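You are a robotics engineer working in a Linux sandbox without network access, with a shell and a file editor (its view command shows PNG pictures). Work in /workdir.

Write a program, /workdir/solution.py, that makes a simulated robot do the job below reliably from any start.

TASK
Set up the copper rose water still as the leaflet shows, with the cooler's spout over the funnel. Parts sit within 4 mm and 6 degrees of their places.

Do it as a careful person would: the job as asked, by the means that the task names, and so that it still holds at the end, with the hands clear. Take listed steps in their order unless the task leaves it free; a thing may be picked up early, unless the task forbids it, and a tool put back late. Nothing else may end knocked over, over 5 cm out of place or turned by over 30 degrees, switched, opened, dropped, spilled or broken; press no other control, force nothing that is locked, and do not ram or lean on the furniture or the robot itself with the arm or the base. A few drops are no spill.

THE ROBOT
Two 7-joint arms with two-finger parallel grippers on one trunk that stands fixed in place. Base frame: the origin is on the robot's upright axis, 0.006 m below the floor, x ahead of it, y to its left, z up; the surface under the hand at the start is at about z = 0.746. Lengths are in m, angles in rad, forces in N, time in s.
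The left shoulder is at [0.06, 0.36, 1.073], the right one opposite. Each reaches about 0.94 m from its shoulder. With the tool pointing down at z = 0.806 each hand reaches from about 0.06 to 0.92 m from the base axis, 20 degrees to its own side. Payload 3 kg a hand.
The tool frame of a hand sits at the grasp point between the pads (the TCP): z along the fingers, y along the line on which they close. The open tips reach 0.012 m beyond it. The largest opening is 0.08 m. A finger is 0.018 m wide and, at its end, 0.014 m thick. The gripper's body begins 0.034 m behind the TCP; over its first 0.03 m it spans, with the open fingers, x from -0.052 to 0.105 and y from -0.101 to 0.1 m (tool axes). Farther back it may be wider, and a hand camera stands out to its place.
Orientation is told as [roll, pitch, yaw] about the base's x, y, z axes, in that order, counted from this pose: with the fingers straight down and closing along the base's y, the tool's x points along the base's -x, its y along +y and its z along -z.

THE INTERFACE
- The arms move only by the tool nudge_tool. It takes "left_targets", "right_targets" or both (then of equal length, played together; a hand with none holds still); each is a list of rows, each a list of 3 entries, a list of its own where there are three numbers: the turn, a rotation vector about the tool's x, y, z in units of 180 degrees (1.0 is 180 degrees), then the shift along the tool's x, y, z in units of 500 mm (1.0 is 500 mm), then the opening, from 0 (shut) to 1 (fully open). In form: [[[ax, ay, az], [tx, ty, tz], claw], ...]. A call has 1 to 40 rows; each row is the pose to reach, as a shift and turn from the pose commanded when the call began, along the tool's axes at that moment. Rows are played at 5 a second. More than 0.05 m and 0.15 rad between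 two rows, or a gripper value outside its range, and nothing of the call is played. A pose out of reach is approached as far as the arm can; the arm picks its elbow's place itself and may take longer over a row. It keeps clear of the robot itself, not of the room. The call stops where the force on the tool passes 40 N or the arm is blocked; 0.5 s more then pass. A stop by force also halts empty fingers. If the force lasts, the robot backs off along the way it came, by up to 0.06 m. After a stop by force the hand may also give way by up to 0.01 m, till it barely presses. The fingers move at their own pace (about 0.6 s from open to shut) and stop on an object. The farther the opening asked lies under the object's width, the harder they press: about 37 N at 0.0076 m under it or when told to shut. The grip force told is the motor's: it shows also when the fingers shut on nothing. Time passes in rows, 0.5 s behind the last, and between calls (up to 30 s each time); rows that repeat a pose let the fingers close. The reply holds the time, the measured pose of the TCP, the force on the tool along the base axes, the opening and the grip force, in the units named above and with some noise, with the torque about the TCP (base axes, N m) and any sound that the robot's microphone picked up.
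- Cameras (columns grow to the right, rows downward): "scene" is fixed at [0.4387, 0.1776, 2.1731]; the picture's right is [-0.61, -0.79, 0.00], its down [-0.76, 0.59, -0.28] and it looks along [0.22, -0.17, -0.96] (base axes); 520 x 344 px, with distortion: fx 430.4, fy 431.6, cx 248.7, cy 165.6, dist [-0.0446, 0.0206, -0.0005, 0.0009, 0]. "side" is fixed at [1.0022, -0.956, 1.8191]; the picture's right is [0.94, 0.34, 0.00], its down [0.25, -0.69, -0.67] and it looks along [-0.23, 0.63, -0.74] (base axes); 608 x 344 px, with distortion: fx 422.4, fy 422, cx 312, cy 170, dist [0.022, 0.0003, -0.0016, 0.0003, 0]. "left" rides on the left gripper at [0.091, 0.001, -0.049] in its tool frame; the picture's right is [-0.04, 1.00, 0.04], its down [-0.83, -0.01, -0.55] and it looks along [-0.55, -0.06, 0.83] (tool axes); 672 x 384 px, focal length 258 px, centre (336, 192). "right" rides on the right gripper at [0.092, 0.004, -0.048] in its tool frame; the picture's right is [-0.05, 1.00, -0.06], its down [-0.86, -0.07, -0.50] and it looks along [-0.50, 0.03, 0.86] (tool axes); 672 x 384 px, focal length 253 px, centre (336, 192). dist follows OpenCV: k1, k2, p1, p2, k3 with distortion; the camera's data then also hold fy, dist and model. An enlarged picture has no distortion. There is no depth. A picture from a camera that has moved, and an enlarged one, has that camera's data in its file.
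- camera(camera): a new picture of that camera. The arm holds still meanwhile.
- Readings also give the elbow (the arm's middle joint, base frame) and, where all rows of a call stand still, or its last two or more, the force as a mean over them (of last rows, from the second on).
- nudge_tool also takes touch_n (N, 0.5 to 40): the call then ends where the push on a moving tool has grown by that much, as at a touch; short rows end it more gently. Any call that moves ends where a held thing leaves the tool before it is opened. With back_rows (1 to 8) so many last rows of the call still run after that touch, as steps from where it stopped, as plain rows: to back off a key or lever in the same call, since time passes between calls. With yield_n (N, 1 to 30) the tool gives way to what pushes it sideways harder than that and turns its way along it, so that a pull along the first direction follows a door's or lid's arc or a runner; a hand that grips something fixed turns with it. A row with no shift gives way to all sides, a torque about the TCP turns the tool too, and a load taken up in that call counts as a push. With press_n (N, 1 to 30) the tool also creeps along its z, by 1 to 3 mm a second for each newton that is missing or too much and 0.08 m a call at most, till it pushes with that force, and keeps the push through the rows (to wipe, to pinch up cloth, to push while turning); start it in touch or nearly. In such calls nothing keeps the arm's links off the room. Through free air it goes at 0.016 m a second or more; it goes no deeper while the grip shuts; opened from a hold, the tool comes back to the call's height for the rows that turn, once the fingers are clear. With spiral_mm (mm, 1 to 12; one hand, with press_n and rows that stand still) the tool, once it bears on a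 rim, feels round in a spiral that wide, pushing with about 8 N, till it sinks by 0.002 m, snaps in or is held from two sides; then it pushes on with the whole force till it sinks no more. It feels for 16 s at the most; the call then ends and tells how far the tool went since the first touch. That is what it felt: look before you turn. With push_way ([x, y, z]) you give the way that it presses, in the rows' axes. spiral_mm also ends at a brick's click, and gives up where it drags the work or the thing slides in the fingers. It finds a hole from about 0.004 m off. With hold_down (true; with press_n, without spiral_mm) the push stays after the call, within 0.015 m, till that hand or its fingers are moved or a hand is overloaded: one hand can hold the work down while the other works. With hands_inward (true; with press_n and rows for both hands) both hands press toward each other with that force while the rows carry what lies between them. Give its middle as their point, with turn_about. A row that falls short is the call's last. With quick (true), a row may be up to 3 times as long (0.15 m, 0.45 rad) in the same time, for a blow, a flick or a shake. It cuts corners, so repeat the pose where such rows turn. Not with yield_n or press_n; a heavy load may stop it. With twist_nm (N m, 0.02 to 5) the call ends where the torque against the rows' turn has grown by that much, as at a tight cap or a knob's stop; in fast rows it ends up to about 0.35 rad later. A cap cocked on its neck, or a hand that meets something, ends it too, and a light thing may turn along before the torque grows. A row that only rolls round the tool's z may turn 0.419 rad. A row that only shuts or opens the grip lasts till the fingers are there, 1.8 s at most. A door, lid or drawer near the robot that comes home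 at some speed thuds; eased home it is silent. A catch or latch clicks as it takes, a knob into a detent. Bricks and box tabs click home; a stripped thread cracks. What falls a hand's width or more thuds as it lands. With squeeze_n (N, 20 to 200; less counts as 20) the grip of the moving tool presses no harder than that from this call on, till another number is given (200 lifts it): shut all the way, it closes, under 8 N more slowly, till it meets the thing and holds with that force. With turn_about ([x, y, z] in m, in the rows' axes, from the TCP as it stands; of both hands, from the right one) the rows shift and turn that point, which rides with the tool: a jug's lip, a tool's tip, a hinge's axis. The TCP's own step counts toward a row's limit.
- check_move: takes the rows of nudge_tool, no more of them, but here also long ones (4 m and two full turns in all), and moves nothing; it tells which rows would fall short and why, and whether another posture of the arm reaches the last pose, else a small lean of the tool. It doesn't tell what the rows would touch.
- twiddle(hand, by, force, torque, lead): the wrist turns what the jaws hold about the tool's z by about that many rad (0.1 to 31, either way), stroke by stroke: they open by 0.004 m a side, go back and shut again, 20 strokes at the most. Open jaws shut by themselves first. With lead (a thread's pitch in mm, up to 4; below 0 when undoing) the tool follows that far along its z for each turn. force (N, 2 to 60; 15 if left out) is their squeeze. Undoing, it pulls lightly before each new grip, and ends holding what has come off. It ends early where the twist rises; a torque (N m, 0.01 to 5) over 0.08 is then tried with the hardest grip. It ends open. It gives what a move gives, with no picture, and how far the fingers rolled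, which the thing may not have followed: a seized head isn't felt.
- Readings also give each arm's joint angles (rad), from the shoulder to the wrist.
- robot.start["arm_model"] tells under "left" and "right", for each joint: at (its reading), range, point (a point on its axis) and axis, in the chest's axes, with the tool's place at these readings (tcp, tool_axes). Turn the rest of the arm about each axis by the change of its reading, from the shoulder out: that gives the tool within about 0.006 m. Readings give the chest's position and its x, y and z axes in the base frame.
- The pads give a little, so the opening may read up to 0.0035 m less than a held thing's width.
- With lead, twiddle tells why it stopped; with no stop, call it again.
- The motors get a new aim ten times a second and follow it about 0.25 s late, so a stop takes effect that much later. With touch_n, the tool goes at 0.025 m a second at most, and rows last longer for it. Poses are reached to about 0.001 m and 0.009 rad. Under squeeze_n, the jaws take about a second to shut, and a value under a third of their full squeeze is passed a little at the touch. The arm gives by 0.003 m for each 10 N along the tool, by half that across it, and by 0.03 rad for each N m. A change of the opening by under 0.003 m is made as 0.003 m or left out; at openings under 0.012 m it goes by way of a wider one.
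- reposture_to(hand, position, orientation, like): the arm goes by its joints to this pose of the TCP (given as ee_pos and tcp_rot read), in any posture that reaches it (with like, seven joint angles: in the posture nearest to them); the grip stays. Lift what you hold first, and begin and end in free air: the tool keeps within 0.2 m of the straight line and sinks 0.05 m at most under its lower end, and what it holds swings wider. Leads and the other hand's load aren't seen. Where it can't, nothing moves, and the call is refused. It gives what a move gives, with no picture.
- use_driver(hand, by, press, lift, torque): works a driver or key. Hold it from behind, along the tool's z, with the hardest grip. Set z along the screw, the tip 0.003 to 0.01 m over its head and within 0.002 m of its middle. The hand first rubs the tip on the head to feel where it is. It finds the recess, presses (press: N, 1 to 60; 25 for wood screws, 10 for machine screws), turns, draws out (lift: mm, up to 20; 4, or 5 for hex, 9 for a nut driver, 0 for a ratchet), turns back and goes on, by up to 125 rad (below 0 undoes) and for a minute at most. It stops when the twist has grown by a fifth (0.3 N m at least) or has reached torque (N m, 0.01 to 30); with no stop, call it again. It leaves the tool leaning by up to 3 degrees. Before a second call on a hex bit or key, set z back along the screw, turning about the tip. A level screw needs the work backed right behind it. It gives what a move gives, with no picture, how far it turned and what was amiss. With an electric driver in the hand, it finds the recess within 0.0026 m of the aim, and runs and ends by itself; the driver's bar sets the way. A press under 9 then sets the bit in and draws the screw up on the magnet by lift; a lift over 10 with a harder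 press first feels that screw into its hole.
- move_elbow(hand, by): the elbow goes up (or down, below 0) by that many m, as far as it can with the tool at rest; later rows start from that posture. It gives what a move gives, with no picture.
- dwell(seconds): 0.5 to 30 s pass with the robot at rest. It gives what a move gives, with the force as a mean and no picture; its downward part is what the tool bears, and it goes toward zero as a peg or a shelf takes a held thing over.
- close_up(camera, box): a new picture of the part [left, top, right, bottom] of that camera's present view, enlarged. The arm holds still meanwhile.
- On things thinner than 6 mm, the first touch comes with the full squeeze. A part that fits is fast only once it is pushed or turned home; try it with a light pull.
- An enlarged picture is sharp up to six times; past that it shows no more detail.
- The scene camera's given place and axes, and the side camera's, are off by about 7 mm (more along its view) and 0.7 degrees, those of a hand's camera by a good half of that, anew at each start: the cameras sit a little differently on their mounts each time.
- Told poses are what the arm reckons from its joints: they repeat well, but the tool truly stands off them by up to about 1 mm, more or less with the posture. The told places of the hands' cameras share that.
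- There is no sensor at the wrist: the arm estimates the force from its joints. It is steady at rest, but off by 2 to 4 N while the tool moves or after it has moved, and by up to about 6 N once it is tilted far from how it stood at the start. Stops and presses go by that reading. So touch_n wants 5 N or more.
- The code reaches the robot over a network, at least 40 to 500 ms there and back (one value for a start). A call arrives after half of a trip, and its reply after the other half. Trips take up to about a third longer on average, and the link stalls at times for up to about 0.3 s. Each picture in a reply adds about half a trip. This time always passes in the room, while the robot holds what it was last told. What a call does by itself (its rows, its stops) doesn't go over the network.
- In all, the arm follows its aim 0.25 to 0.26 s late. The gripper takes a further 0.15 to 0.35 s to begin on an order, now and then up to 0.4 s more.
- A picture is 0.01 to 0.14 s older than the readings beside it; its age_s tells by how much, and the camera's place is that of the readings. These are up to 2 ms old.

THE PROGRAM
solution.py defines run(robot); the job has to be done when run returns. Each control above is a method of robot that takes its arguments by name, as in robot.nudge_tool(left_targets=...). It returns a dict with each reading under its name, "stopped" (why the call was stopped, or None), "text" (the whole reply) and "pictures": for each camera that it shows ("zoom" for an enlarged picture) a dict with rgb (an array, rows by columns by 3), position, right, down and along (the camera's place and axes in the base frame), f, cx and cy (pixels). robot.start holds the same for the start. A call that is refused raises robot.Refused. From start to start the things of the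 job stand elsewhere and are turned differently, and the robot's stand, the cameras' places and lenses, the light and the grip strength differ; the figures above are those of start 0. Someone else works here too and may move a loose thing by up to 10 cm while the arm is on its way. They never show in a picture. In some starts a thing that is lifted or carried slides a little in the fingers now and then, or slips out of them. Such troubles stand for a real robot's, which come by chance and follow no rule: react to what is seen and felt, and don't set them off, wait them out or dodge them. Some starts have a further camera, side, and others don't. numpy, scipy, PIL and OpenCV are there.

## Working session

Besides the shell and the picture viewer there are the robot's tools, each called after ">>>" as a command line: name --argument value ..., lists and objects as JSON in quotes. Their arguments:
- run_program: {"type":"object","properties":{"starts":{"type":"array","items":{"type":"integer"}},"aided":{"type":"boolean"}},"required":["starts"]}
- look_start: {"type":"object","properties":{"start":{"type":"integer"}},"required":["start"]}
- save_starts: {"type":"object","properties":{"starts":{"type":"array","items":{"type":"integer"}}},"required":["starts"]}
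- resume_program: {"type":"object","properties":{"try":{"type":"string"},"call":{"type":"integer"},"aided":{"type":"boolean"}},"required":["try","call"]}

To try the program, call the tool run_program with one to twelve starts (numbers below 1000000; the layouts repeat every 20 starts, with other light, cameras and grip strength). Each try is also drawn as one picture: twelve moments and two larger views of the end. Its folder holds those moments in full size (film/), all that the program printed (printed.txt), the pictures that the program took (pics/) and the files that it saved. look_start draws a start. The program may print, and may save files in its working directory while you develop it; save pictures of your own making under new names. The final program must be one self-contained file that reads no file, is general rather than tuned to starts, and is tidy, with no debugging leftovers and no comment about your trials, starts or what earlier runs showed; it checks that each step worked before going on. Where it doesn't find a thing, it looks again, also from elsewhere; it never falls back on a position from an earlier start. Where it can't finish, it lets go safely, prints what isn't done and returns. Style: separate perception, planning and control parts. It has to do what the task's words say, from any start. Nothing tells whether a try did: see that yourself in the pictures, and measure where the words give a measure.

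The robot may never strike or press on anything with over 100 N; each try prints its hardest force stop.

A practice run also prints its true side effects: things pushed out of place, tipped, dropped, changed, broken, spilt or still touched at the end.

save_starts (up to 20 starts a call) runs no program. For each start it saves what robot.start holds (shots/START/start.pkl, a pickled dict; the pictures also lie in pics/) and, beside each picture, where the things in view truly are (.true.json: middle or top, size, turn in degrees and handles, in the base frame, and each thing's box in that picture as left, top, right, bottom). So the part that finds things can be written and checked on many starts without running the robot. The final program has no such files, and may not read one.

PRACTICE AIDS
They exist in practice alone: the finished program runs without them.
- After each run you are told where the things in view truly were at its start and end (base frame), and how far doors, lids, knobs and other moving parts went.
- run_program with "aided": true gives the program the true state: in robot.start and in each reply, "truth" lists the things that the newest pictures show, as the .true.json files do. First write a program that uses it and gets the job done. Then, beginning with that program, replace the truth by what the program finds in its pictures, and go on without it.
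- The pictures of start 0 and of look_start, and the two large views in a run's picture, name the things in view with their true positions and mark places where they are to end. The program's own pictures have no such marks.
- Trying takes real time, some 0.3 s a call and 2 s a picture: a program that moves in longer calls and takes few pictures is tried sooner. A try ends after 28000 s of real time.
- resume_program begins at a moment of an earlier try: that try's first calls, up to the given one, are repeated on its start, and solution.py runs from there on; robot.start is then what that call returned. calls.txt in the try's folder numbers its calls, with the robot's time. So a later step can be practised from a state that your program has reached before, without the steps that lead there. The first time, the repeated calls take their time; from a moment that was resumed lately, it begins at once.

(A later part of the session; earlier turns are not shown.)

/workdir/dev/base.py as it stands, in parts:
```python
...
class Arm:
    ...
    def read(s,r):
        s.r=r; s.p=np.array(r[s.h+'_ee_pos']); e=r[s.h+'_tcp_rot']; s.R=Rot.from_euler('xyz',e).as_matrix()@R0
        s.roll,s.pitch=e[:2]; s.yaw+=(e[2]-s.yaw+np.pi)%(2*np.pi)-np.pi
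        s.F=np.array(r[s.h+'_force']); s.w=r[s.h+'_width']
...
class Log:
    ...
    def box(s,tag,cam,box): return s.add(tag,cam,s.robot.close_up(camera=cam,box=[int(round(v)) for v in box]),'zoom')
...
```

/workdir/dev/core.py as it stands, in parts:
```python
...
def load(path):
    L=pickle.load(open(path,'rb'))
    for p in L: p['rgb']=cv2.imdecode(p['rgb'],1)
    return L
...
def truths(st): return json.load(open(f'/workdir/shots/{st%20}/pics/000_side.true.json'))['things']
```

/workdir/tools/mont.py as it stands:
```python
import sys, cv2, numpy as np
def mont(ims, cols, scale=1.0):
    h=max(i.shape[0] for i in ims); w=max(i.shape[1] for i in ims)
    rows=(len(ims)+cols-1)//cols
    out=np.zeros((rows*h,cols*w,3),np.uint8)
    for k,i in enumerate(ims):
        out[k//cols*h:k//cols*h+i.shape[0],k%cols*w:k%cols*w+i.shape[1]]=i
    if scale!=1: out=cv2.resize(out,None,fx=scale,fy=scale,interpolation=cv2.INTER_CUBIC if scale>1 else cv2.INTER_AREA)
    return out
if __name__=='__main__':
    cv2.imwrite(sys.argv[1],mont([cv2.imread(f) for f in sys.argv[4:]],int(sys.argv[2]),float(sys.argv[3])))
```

```bash
cd /workdir && cat dev/core.py dev/base.py dev/cal2.py solution.py
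```

```text
import sys,glob,pickle,re; sys.path[:0]=['/workdir/dev','/workdir/tools']
for _f in sorted(glob.glob('/workdir/src/*.py')): exec(compile(open(_f).read(),_f,'exec'))
from mont import mont
np.set_printoptions(precision=2,suppress=True,linewidth=170)
def load(path):
    L=pickle.load(open(path,'rb'))
    for p in L: p['rgb']=cv2.imdecode(p['rgb'],1)
    return L
def draw(view,bodies,others=(),k=1,im=None):
    im=cv2.resize(view.rgb[...,::-1],None,fx=k,fy=k,interpolation=cv2.INTER_CUBIC) if im is None else im
    for b in bodies:
        _,px,_,o=view.trace(b,max(MM,5*view.pixel_size(b.middle)/k),[x for x in others if x is not b])
        for p,f in zip(px[view.shows(px)],o[view.shows(px)]): cv2.circle(im,tuple(np.round(((p+.5)*k-.5)*16).astype(int)),13,(0,255,0) if f else (255,255,0),-1,cv2.LINE_AA,4)
    return im
def fit_dims(make,d0,groups,reach=2*MM,sd=1.0,shift=(3e-3,)*3,turn=(.02,)*3):
    """groups: list of [views, pose]; each has its own free pose. d in mm."""
    d=np.array(d0,float); d0=d.copy(); n=len(d); X=np.zeros((len(groups),6)); sp=np.r_[shift,turn]+1e-9
    for tol in np.r_[np.geomspace(reach/2,.25*MM,7),.25*MM,.25*MM]:
        for it in range(2):
            S=make(d); Sd=[make(d+1e-4*e) for e in np.eye(n)]
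            N=np.diag(np.r_[np.ones(n)/np.square(sd),np.tile(1/sp**2,len(groups))]); g=-N@np.r_[d-d0,X.ravel()]; Q=[]
            for gi,(views,pose,scale) in enumerate(groups):
                B=lambda x,S=S: Body(S,displaced(pose,x[:3],x[3:]),scale); b=B(X[gi])
                for v in views:
                    m=EdgeMatch(v,b,3*tol); step=np.clip(5*m.pixel,MM,4*MM); eye=b.inner(v.eye)
                    if not len(m.points): continue
                    allp=S.edges(eye,step)[0]; from scipy.spatial import cKDTree
                    J=np.zeros((len(m.points),len(g)))
                    for j,s in enumerate(Sd):
                        q=s.edges(eye,step)[0]; dist,idx=cKDTree(q).query(m.points)
                        J[:,j]=np.where(dist<5e-6,np.sum((v.project(b.outer(q[idx]))-m.pixels)*m.normals,1)/1e-4,0)
                    for j in range(6): J[:,n+gi*6+j]=m.shift(B(X[gi]+1e-6*np.eye(6)[j]))/1e-6
                    gap,tr=m.nearest(np.zeros(len(J)),tol); w=tr*np.where(m.outline,1,.4)/max(tol/m.pixel,1)**2/2
                    N+=(J.T*w)@J; g+=J.T@(w*gap); Q.append(m.nearest(np.zeros(len(J)),.5*MM)[1][m.outline].mean())
            dx=np.linalg.solve(N,g); d+=dx[:n]; X+=dx[n:].reshape(-1,6)
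    S=make(d)
    return d,np.sqrt(np.diag(np.linalg.inv(N)))[:n],[Body(S,displaced(p,x[:3],x[3:]),sc) for (_,p,sc),x in zip(groups,X)],np.array(Q)
import json
NAMES={'spirit burner':'BURNER','tripod leg':'LEG','tripod ring':'RING','copper boiler':'BOILER','sieve plate':'PLATE','copper column':'COLUMN','petal sieve':'PETALS','copper dome':'DOME','wooden pillar':'PILLAR','blue phial':'PHIAL','small funnel':'FUNNEL','copper cooler':'COOLER','cooling coil':'COIL','swan neck pipe':'PIPE'}
def true_body(t,s):
    S=globals()[NAMES[t['name']]]
    return Body(S,frame(t['centre'],t['yaw']*DEG)@frame(-(S.low+S.high)/2*s),s)
def truths(st): return json.load(open(f'/workdir/shots/{st%20}/pics/000_side.true.json'))['things']
import numpy as np, pickle, cv2
from scipy.spatial.transform import Rotation as Rot
R0=np.diag([-1.,1,-1])
def toolR(yaw,pitch,roll=0):
    return Rot.from_euler('xyz',[roll,pitch,yaw]).as_matrix()@R0
class Arm:
    def __init__(s,robot,h):
        s.robot=robot; s.h=h; s.g=1.0; s.yaw=0; s.read(robot.start)
    def read(s,r):
        s.r=r; s.p=np.array(r[s.h+'_ee_pos']); e=r[s.h+'_tcp_rot']; s.R=Rot.from_euler('xyz',e).as_matrix()@R0
        s.roll,s.pitch=e[:2]; s.yaw+=(e[2]-s.yaw+np.pi)%(2*np.pi)-np.pi
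        s.F=np.array(r[s.h+'_force']); s.w=r[s.h+'_width']
    def go(s,p=None,yaw=None,pitch=None,roll=0,step=0.04,hold=1,**kw):
        a=np.r_[s.p,s.yaw,s.pitch,s.roll]; b=np.r_[s.p if p is None else p, s.yaw if yaw is None else yaw, s.pitch if pitch is None else pitch,roll]
        n=int(max(np.linalg.norm((b-a)[:3])/step,np.linalg.norm((b-a)[3:])/0.135))+1
        W=[a+(b-a)*k/n for k in range(1,n+1)]+[b]*hold
        while W:
            c,W=W[:20],W[20:]
            rows=[[(Rot.from_matrix(s.R.T@toolR(*w[3:])).as_rotvec()/np.pi).tolist(),(s.R.T@(w[:3]-s.p)/0.5).tolist(),s.g] for w in c]
            r=s.robot.nudge_tool(**{s.h+'_targets':rows},**kw); s.yaw=c[-1][3]; s.read(r)
            if r['stopped']: print('STOP',s.h,r['stopped']); break
            if np.linalg.norm(s.p-c[-1][:3])>0.004: print('SHORT',s.h,s.p,c[-1]); break
        return r
    def grip(s,w,**kw):
        s.g=float(np.clip(w/0.08,0,1)); r=s.robot.nudge_tool(**{s.h+'_targets':[[[0,0,0],[0,0,0],s.g]]*3},**kw); s.read(r); return r
def proj(pic,X):
    d=np.asarray(X)-pic['position']; z=d@pic['along']
    return np.stack([pic['f']*(d@pic['right'])/z+pic['cx'],pic.get('fy',pic['f'])*(d@pic['down'])/z+pic['cy']],-1),z
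class Log:
    def __init__(s,robot,arms): s.robot=robot; s.arms=arms; s.items=[]; s.mount={}
    def add(s,tag,cam,r,key):
        p=dict(r['pictures'][key]); p['rgb']=cv2.imencode('.png',p['rgb'])[1]; p.update(tag=tag,cam=cam,truth=r.get('truth'),arms={h:(a.p.copy(),a.R.copy(),a.w,a.r[h+'_joint angles']) for h,a in s.arms.items()}); s.items.append(p); return p
    def shot(s,tag,cam): return s.add(tag,cam,s.robot.camera(camera=cam),cam)
    def box(s,tag,cam,box): return s.add(tag,cam,s.robot.close_up(camera=cam,box=[int(round(v)) for v in box]),'zoom')
    def now(s,cam):
        st=s.robot.start; p=dict(st['pictures'][cam])
        if cam in s.arms:
            a=s.arms[cam]; Rs=Rot.from_euler('xyz',st[cam+'_tcp_rot']).as_matrix()@R0; D=a.R@Rs.T
            p['position']=a.p+D@(p['position']-st[cam+'_ee_pos'])
            for k in('right','down','along'): p[k]=D@p[k]
        return p
    def at(s,tag,cam,X,rad):
        p=s.now(cam); (u,v),z=proj(p,X); H,W=p['rgb'].shape[:2]
        h=float(np.clip(p['f']*rad/z,H/12,H/2)); w=h*W/H
        u=np.clip(u,w,W-w); v=np.clip(v,h,H-h)
        return s.box(tag,cam,[u-w,v-h,u+w,v+h])
    def save(s,name='log.pkl'): pickle.dump(s.items,open(name,'wb'))
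def load(path):
    L=pickle.load(open(path,'rb'))
    for p in L: p['rgb']=cv2.imdecode(p['rgb'],1)
    return L
CAM=np.array([0.091,0,-0.049]); LOOK=np.array([-0.52,0,0.854])
def view_pose(X,yaw,pitch,dist,look=LOOK):
    R=toolR(yaw,pitch); return np.asarray(X)-R@(CAM+dist*np.asarray(look))
def hand_points(w):
    P=[]
    for y in np.linspace(-.092,.092,13):
        P+=[(x,y,-.046,.011) for x in(-.011,.011)]+[(x,y,-.085,.014) for x in(-.018,.018)]
    P+=[(-.041,y,z,.013) for y in(-.008,.008) for z in(-.06,-.08)]+[(.091,0,-.049,.018),(.07,0,-.065,.008),(.05,0,-.075,.008)]
    for s in(-1,1): P+=[(0,s*(w/2+.007),.003,.010),(0,s*(w/2+.010),-.012,.011),(0,s*(w/2+.017),-.027,.012)]
    return np.array(P)
def clear(p,R,w,obs):
    H=hand_points(w); X=p+H[:,:3]@R.T
    d=np.hypot(X[:,None,0]-obs[:,0],X[:,None,1]-obs[:,1])-obs[:,2]; h=X[:,None,2]-obs[:,3]
    return (np.hypot(np.maximum(d,0),np.maximum(h,0))+np.minimum(np.maximum(d,h),0)-H[:,3:]).min()
def reach(h,p,R):
    S=np.array([.06,.36 if h=='left' else -.36,1.073]); z=R[:,2]; d=p-.207*z-S; a=d@z; r=np.linalg.norm(d-a*z)
    return np.hypot(a,r-.088)
def swivel(a):
    S=np.array([.06,.36 if a.h=='left' else -.36,1.073]); z=a.R[:,2]; d=a.p-.207*z-S; d/=np.linalg.norm(d)
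    e=np.array(a.r[a.h+'_elbow'])-S; side=np.cross([0,0,1],d); side/=np.linalg.norm(side)
    return round(float(np.degrees(np.arctan2(e@side,e@np.cross(d,side)))))
_go=Arm.go
def go(s,*a,**k):
    r=_go(s,*a,**k)
    open('moves.txt','a').write(f"{s.h} {s.p} yaw {s.yaw:.2f} pitch {s.pitch:.2f} sw {swivel(s)} el {r[s.h+'_elbow']} q {r[s.h+'_joint angles']} F {s.F}\n"); return r
Arm.go=go
from core import *
import json
from scipy.optimize import least_squares
def board_guess(V):
    best=None
    for v in V[:0]: pass
    G=grid(np.arange(.74,.92,.005),np.arange(-.1,.25,.005),[0]); out=[]
    for yaw in np.arange(-115,-64,3)*DEG:
        for z in(.755,.765):
            b=Body(BOARD,frame([.82,.03,z],yaw),.96); s=np.zeros(len(G))
            for v in V:
                P,_,n,o=v.trace(b,.008); P=b.outer(P[o])-[.82,.03,0]; k=np.round(np.arctan2(n[o,1],n[o,0])/np.pi*12).astype(int)%12
                px=v.project(G[:,None]+P); ok=v.shows(px); px=np.where(ok[...,None],px+.5,0).astype(int)
                s+=(v.response(2)[k,px[...,1],px[...,0]]*ok).mean(1,dtype=float)
            out.append((s.max(),*G[s.argmax(),:2],z,yaw))
    b=max(out); return Body(BOARD,frame(b[1:4],b[4]),.96)
if __name__=='__main__':
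  B={}
  for st in range(10):
    L=load(f'runs/007_start{st}/log.pkl'); T={t['name']:t for t in json.load(open(f'shots/{st}/pics/000_side.true.json'))['things']}
    b0=board_guess([View(p) for p in L if p['tag']=='full'][4::6])
    print(st,'true scale',round(T['swan neck pipe']['size'][0]/.137,3),'table',T['copper boiler']['foot_top_z'][0])
    for h in('left','right'):
        V=[View(p) for p in L if p['tag']=='cal' and p['cam']==h]
        M,b,q=fit_mount(V,b0); R=[]
        for v in V:
            v.pose=v.told@M; c,_=fit_body([v],b,[.003]*3,[.01]*3,2*MM,pivot=frame(b.middle))
            R.append(np.r_[(c.middle-b.middle)*1e3,Rotation.from_matrix(c.pose[:3,:3]@b.pose[:3,:3].T).as_rotvec()*1e3])
        print('  ',h[0],M[:3,3]*1e3,Rotation.from_matrix(M[:3,:3]).as_rotvec()*1e3,b.origin*1e3-[0,0,22*b.scale],round(yaw_of(b.pose)/DEG,2),round(b.scale,4),round(q,2),np.mean(R,0)[3:].round(1),np.std(R,0).round(1))
        B[st,h]=(M,b.pose,b.scale)
  pickle.dump(B,open('dev/boards.pkl','wb'))
import sys; sys.path.insert(0,'/workdir/dev')
from base import *
def run(robot):
    A={h:Arm(robot,h) for h in('left','right')}; L=Log(robot,A); l,r=A['left'],A['right']
    l.go([0.45,0.40,1.08]); r.go([0.45,-0.48,1.08])
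    L.at('leaflet','scene',[1.05,-0.06,0.85],0.22)
    L.box('scene','scene',[0,0,520,344])
    for a,sg in((l,1),(r,-1)):
        for x,y,yaw,pitch in[(0.60,0.32,0,0),(0.74,0.40,-1.57,0.15),(0.76,0.26,-3.0,0.35),(0.68,0.12,-1.3,0),(0.62,0.08,0,0),(0.72,0.12,1.2,0)]:
            a.go([x,sg*y-0.05,1.03],sg*yaw,pitch,hold=3)
            L.shot('full',a.h)
            for u in(0,336):
                for v in(0,150): L.box('tile',a.h,[u,v,u+336,v+192])
            if yaw<1: L.at('cal',a.h,[0.80,-0.06,0.76],0.15)
        a.go([0.45,sg*0.44-0.04,1.08],0,0)
    L.save()
    pickle.dump(robot.start['arm_model'],open('arm.pkl','wb'))
```

View /workdir/start0/pics/000_side.png

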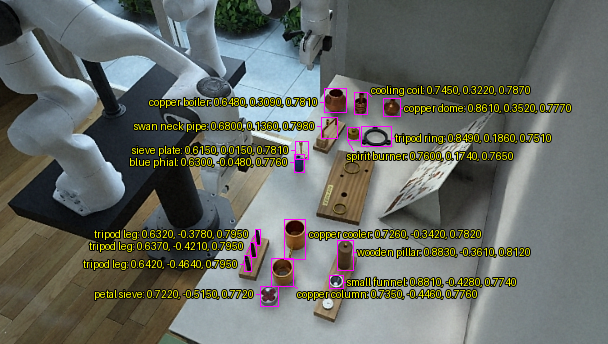

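```bash
cd /workdir && cat tools/mont.py tools/show.py && cat > /tmp/v.py <<'E'
import sys; sys.path.insert(0,'dev')
from core import *
L=load('runs/007_start3/log.pkl')
F=[p for p in L if p['tag']=='full']
mont([p['rgb'][...,::-1] for p in F],3,'/tmp/m.png') if False else None
im=np.vstack([np.hstack([p['rgb'][...,::-1] for p in F[i*3:i*3+3]]) for i in range(4)])
cv2.imwrite('/tmp/m.png',im)
import pickle
A=pickle.load(open('runs/007_start3/arm.pkl','rb'))
print(A['left'])
for t in truths(3): print(t)
E
python3 /tmp/v.py | cut -c1-2500
```

```text
import sys, cv2, numpy as np
def mont(ims, cols, scale=1.0):
    h=max(i.shape[0] for i in ims); w=max(i.shape[1] for i in ims)
    rows=(len(ims)+cols-1)//cols
    out=np.zeros((rows*h,cols*w,3),np.uint8)
    for k,i in enumerate(ims):
        out[k//cols*h:k//cols*h+i.shape[0],k%cols*w:k%cols*w+i.shape[1]]=i
    if scale!=1: out=cv2.resize(out,None,fx=scale,fy=scale,interpolation=cv2.INTER_CUBIC if scale>1 else cv2.INTER_AREA)
    return out
if __name__=='__main__':
    cv2.imwrite(sys.argv[1],mont([cv2.imread(f) for f in sys.argv[4:]],int(sys.argv[2]),float(sys.argv[3])))
import sys,re; sys.path[:0]=['/workdir/dev','/workdir/tools']
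from base import *; from mont import mont
L=[p for p in load(sys.argv[1]+'/log.pkl') if re.search(sys.argv[2],p['tag'])]
crop=(lambda i:i[::-1,::-1][:,120:552]) if len(sys.argv)>5 else (lambda i:i)
cv2.imwrite('/workdir/pics/m.png',mont([crop(p['rgb'])[...,::-1] for p in L],int(sys.argv[3]),float(sys.argv[4])))
{'at': [0.26704, -0.074, 0.12741, 2.26317, 0.01117, 0.95086, 0.38781], 'range': [[-2.86234, 2.86234], [-1.72788, 1.72788], [-2.86234, 2.86234], [0.10472, 3.03687], [-2.86234, 2.86234], [-0.57596, 3.12414], [-3.64774, 2.07694]], 'point': [[0.06, 0.36, 0.0], [0.06, 0.36, 0.0], [0.0375, 0.3662, 0.3151], [0.1134, 0.3345, 0.3212], [0.4469, 0.1974, 0.1656], [0.4469, 0.1974, 0.1656], [0.5285, 0.1641, 0.0587]], 'axis': [[0.0, 0.0, -1.0], [0.2639, 0.9646, 0.0], [0.0713, -0.0195, -0.9973], [0.384, 0.9233, 0.0094], [-0.7541, 0.3077, 0.5801], [0.378, 0.9258, 0.0002], [-0.0011, 0.0002, 1.0]], 'slides': [False, False, False, False, False, False, False], 'tcp': [0.5287, 0.1641, -0.0413], 'tool_axes': [[-1.0, -0.0001, -0.0011], [-0.0001, 1.0, -0.0002], [0.0011, -0.0002, -1.0]]}
{'name': 'spirit burner', 'centre': [0.723, 0.107, 0.753], 'size': [0.045, 0.045, 0.037], 'yaw': -82.0, 'tilt': 0, 'foot_top_z': [0.734, 0.771], 'box': [262, 138, 275, 153]}
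{'name': 'tripod leg', 'centre': [0.611, 0.189, 0.782], 'size': [0.011, 0.011, 0.087], 'yaw': 72.0, 'tilt': 0, 'foot_top_z': [0.738, 0.825], 'box': [222, 142, 229, 154]}
{'name': 'tripod leg', 'centre': [0.623, 0.149, 0.782], 'size': [0.011, 0.011, 0.087], 'yaw': -57.0, 'tilt': 0, 'foot_top_z': [0.738, 0.825], 'box': [234, 148, 240, 159]}
{'name': 'tripod leg', 'centre': [0.635, 0.109, 0.782], 'size': [0.011, 0.011, 0.087], 'yaw': 65.0, 'tilt': 0, 'foot_top_z': [0.738, 0.825], 'box': [246, 153, 252, 164]}
{'name': 'tripod ring', 'centre': [0.896, 0.161, 0.739], 'size': [0.102, 0.1, 0.009], 'yaw': -96.0, 'tilt': 0, 'foot_top_z': [0.734, 0.744], 'box': [274, 94, 303, 119]}
{'name': 'copper boiler', 'centre': [0.927, 0.264, 0.768], 'size': [0.083, 0.083, 0.067], 'yaw': -131.0, 'tilt': 0, 'foot_top_z': [0.734, 0.801], 'box': [264, 65, 288, 89]}
{'name': 'sieve plate', 'centre': [0.648, 0.051, 0.768], 'size': [0.044, 0.044, 0.067], 'yaw': -65.0, 'tilt': 0, 'foot_top_z': [0.734, 0.801], 'box': [259, 163, 272, 178]}
{'name': 'copper column', 'centre': [0.64, -0.203, 0.763], 'size': [0.055, 0.055, 0.057], 'yaw': -130.0, 'tilt': 0, 'foot_top_z': [0.734, 0.792], 'box': [322, 210, 333, 222]}
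{'name': 'petal sieve', 'centre': [0.736, 0.206, 0.759], 'size': [0.045, 0.045, 0.05], 'yaw': -91.0, 'tilt': 0, 'foot_top_z': [0.734, 0.784], 'box': [243, 118, 257, 132]}
{'name': 'copper dome', 'centre': [0.615, 0.334, 0.764], 'size': [0.06, 0.06, 0.059], 'yaw': -96.0, 'tilt': 0, 'foot_top_z': [0.734, 0.794]}
{'name': 'wooden pillar', 'centre': [0.839, -0.288, 0.798], 'size': [0.037, 0.037, 0.113], 'yaw': -16.0, 'tilt': 0, 'foot_top_z': [0.742, 0.855], 'box': [378, 179, 395, 200]}
{'name': 'blue phial', 'centre': [0.781, -0.535, 0.763], 'size': [0.032, 0.032, 0.057], 'yaw': -124.0, 'tilt': 0, 'foot_top_z': [0.734, 0.792], 'box': [430, 253, 444, 266]}
{'name': 'small funnel', 'centre': [0.82, -0.35, 0.761], 'size': [0.035, 0.035, 0.033], 'yaw': -179.0, 'tilt': 0, 'foot_top_z': [0.745, 0.778], 'box': [391, 204, 403, 215]}
{'name': 'copper cooler', 'centre': [0.712, -0.337, 0.769], 'size': [0.091, 0.057, 0.07], 'yaw': -97.0, 'tilt': 0, 'foot_top_z': [0.734, 0.804], 'box': [357, 216, 381, 245]}
{'name': 'cooling coil', 'centre': [0.696, -0.45, 0.774], 'size': [0.048, 0.048, 0.079], 'yaw': -126.0, 'tilt': 0, 'foot_top_z': [0.734, 0.813], 'box': [388, 252, 406, 271]}
{'name': 'swan neck pipe', 'centre': [0.601, -0.379, 0.785], 'size': [0.127, 0.013, 0.093], 'yaw': -92.0, 'tilt': 0, 'foot_top_z': [0.738, 0.831], 'box': [343, 251, 376, 285]}
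```

View /tmp/m.png

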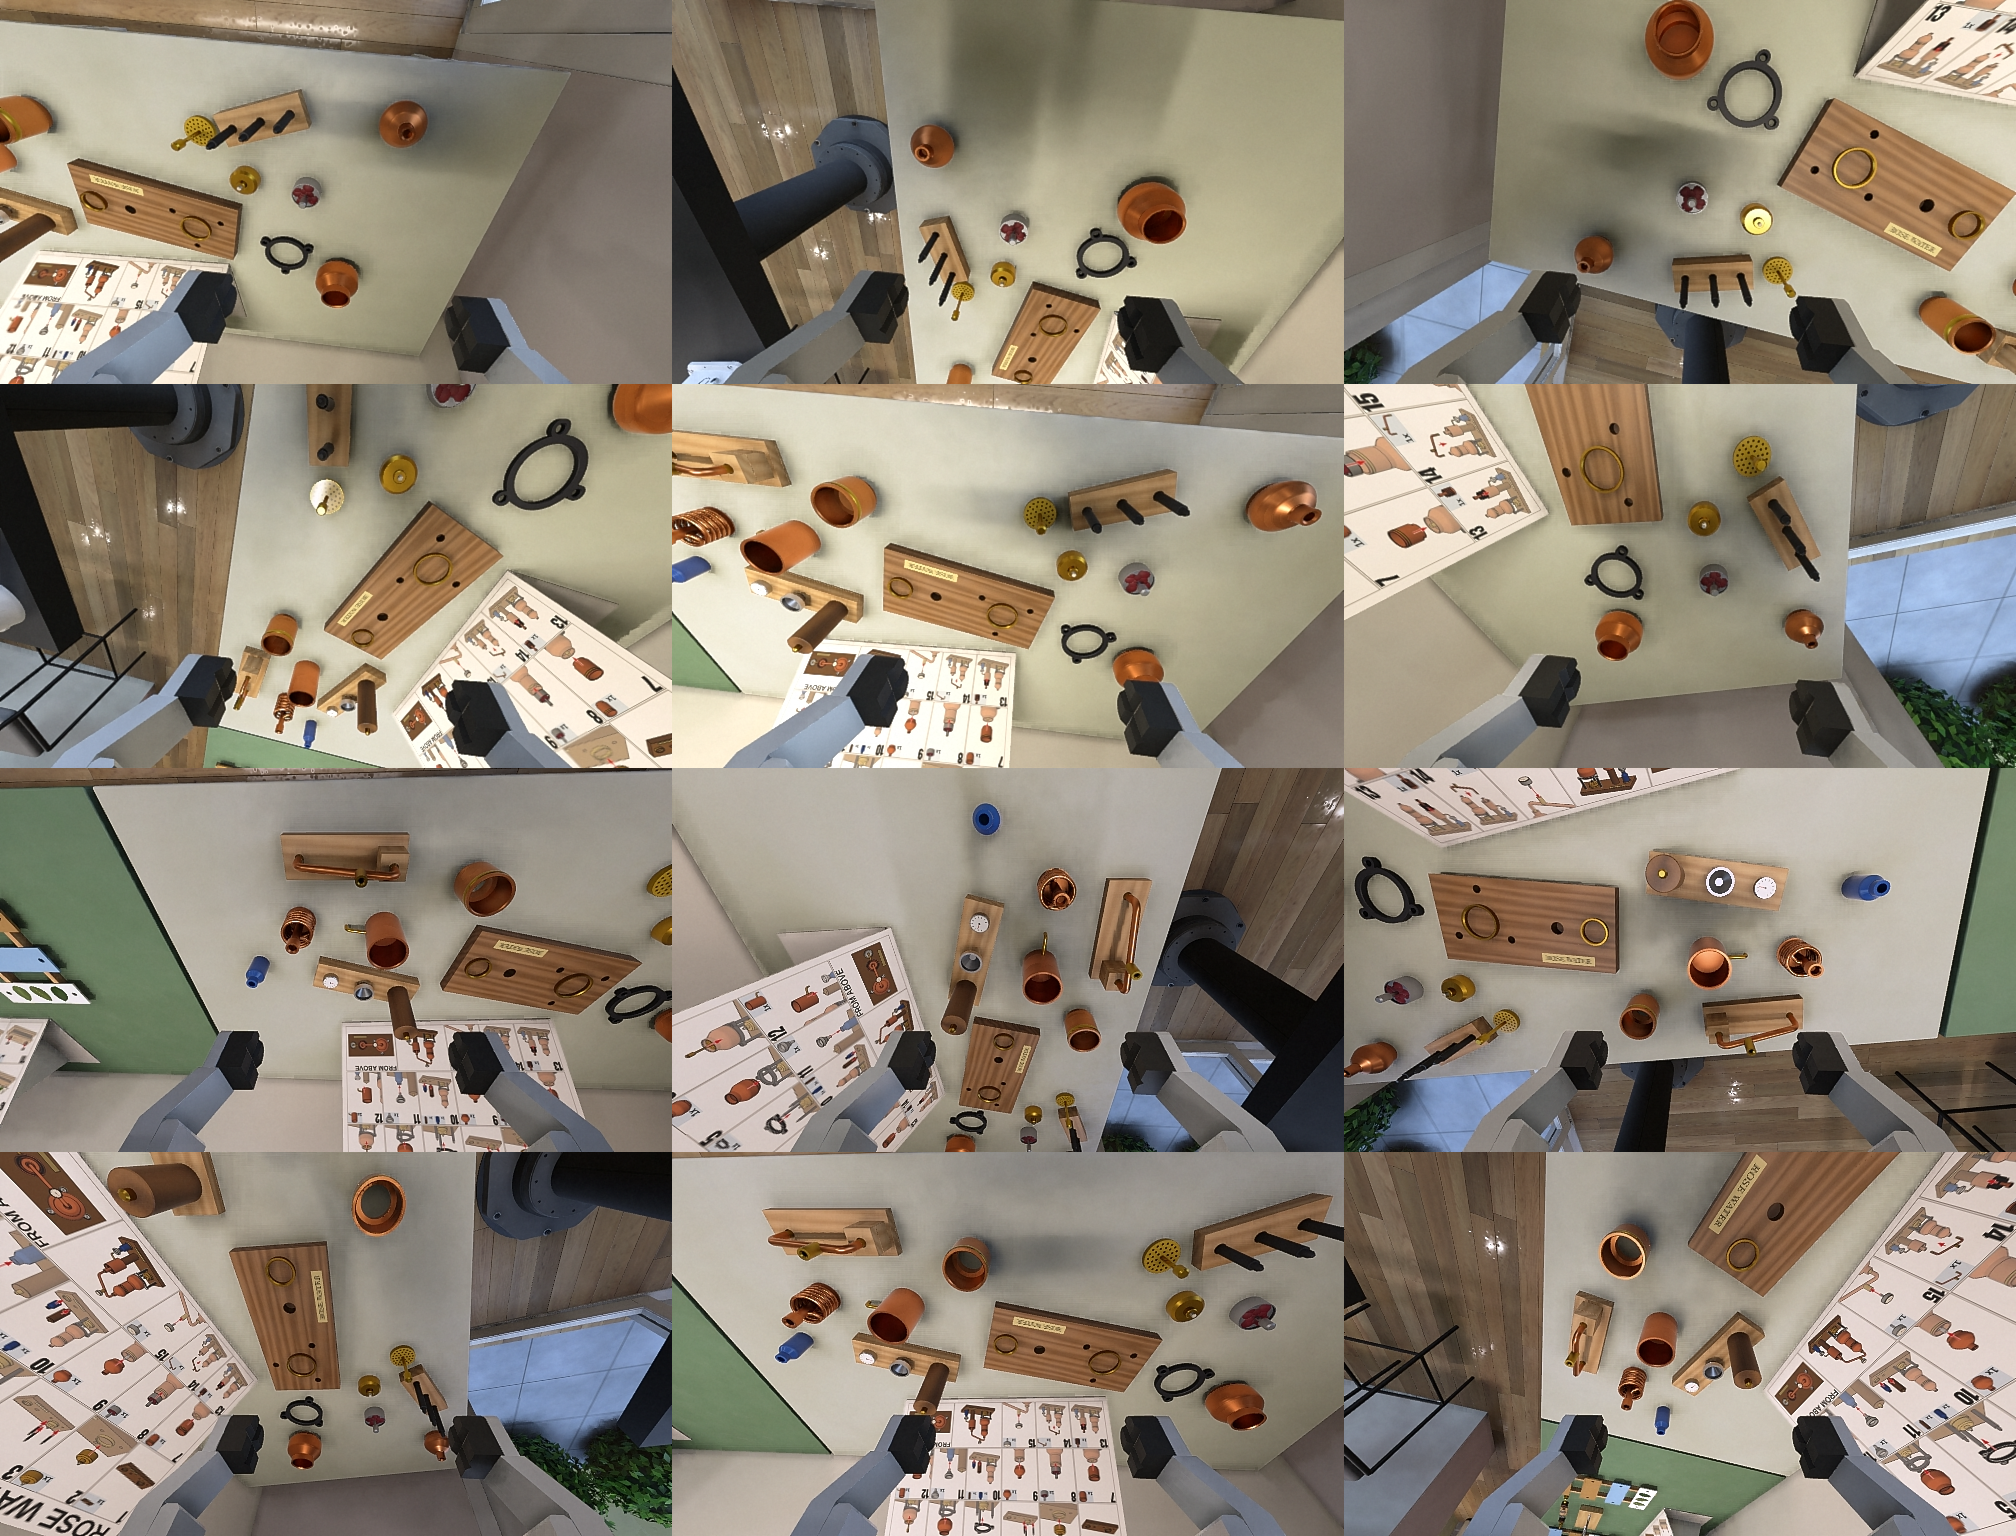

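```bash
cd /workdir && python3 - <<'E'
s=open('solution.py').read()
s=s.replace("""            for u in(0,336):
                for v in(0,150): L.box('tile',a.h,[u,v,u+336,v+192])
""","")
open('solution.py','w').write(s)
E
cp solution.py dev/survey_run.py
```

```text
(no output)
```

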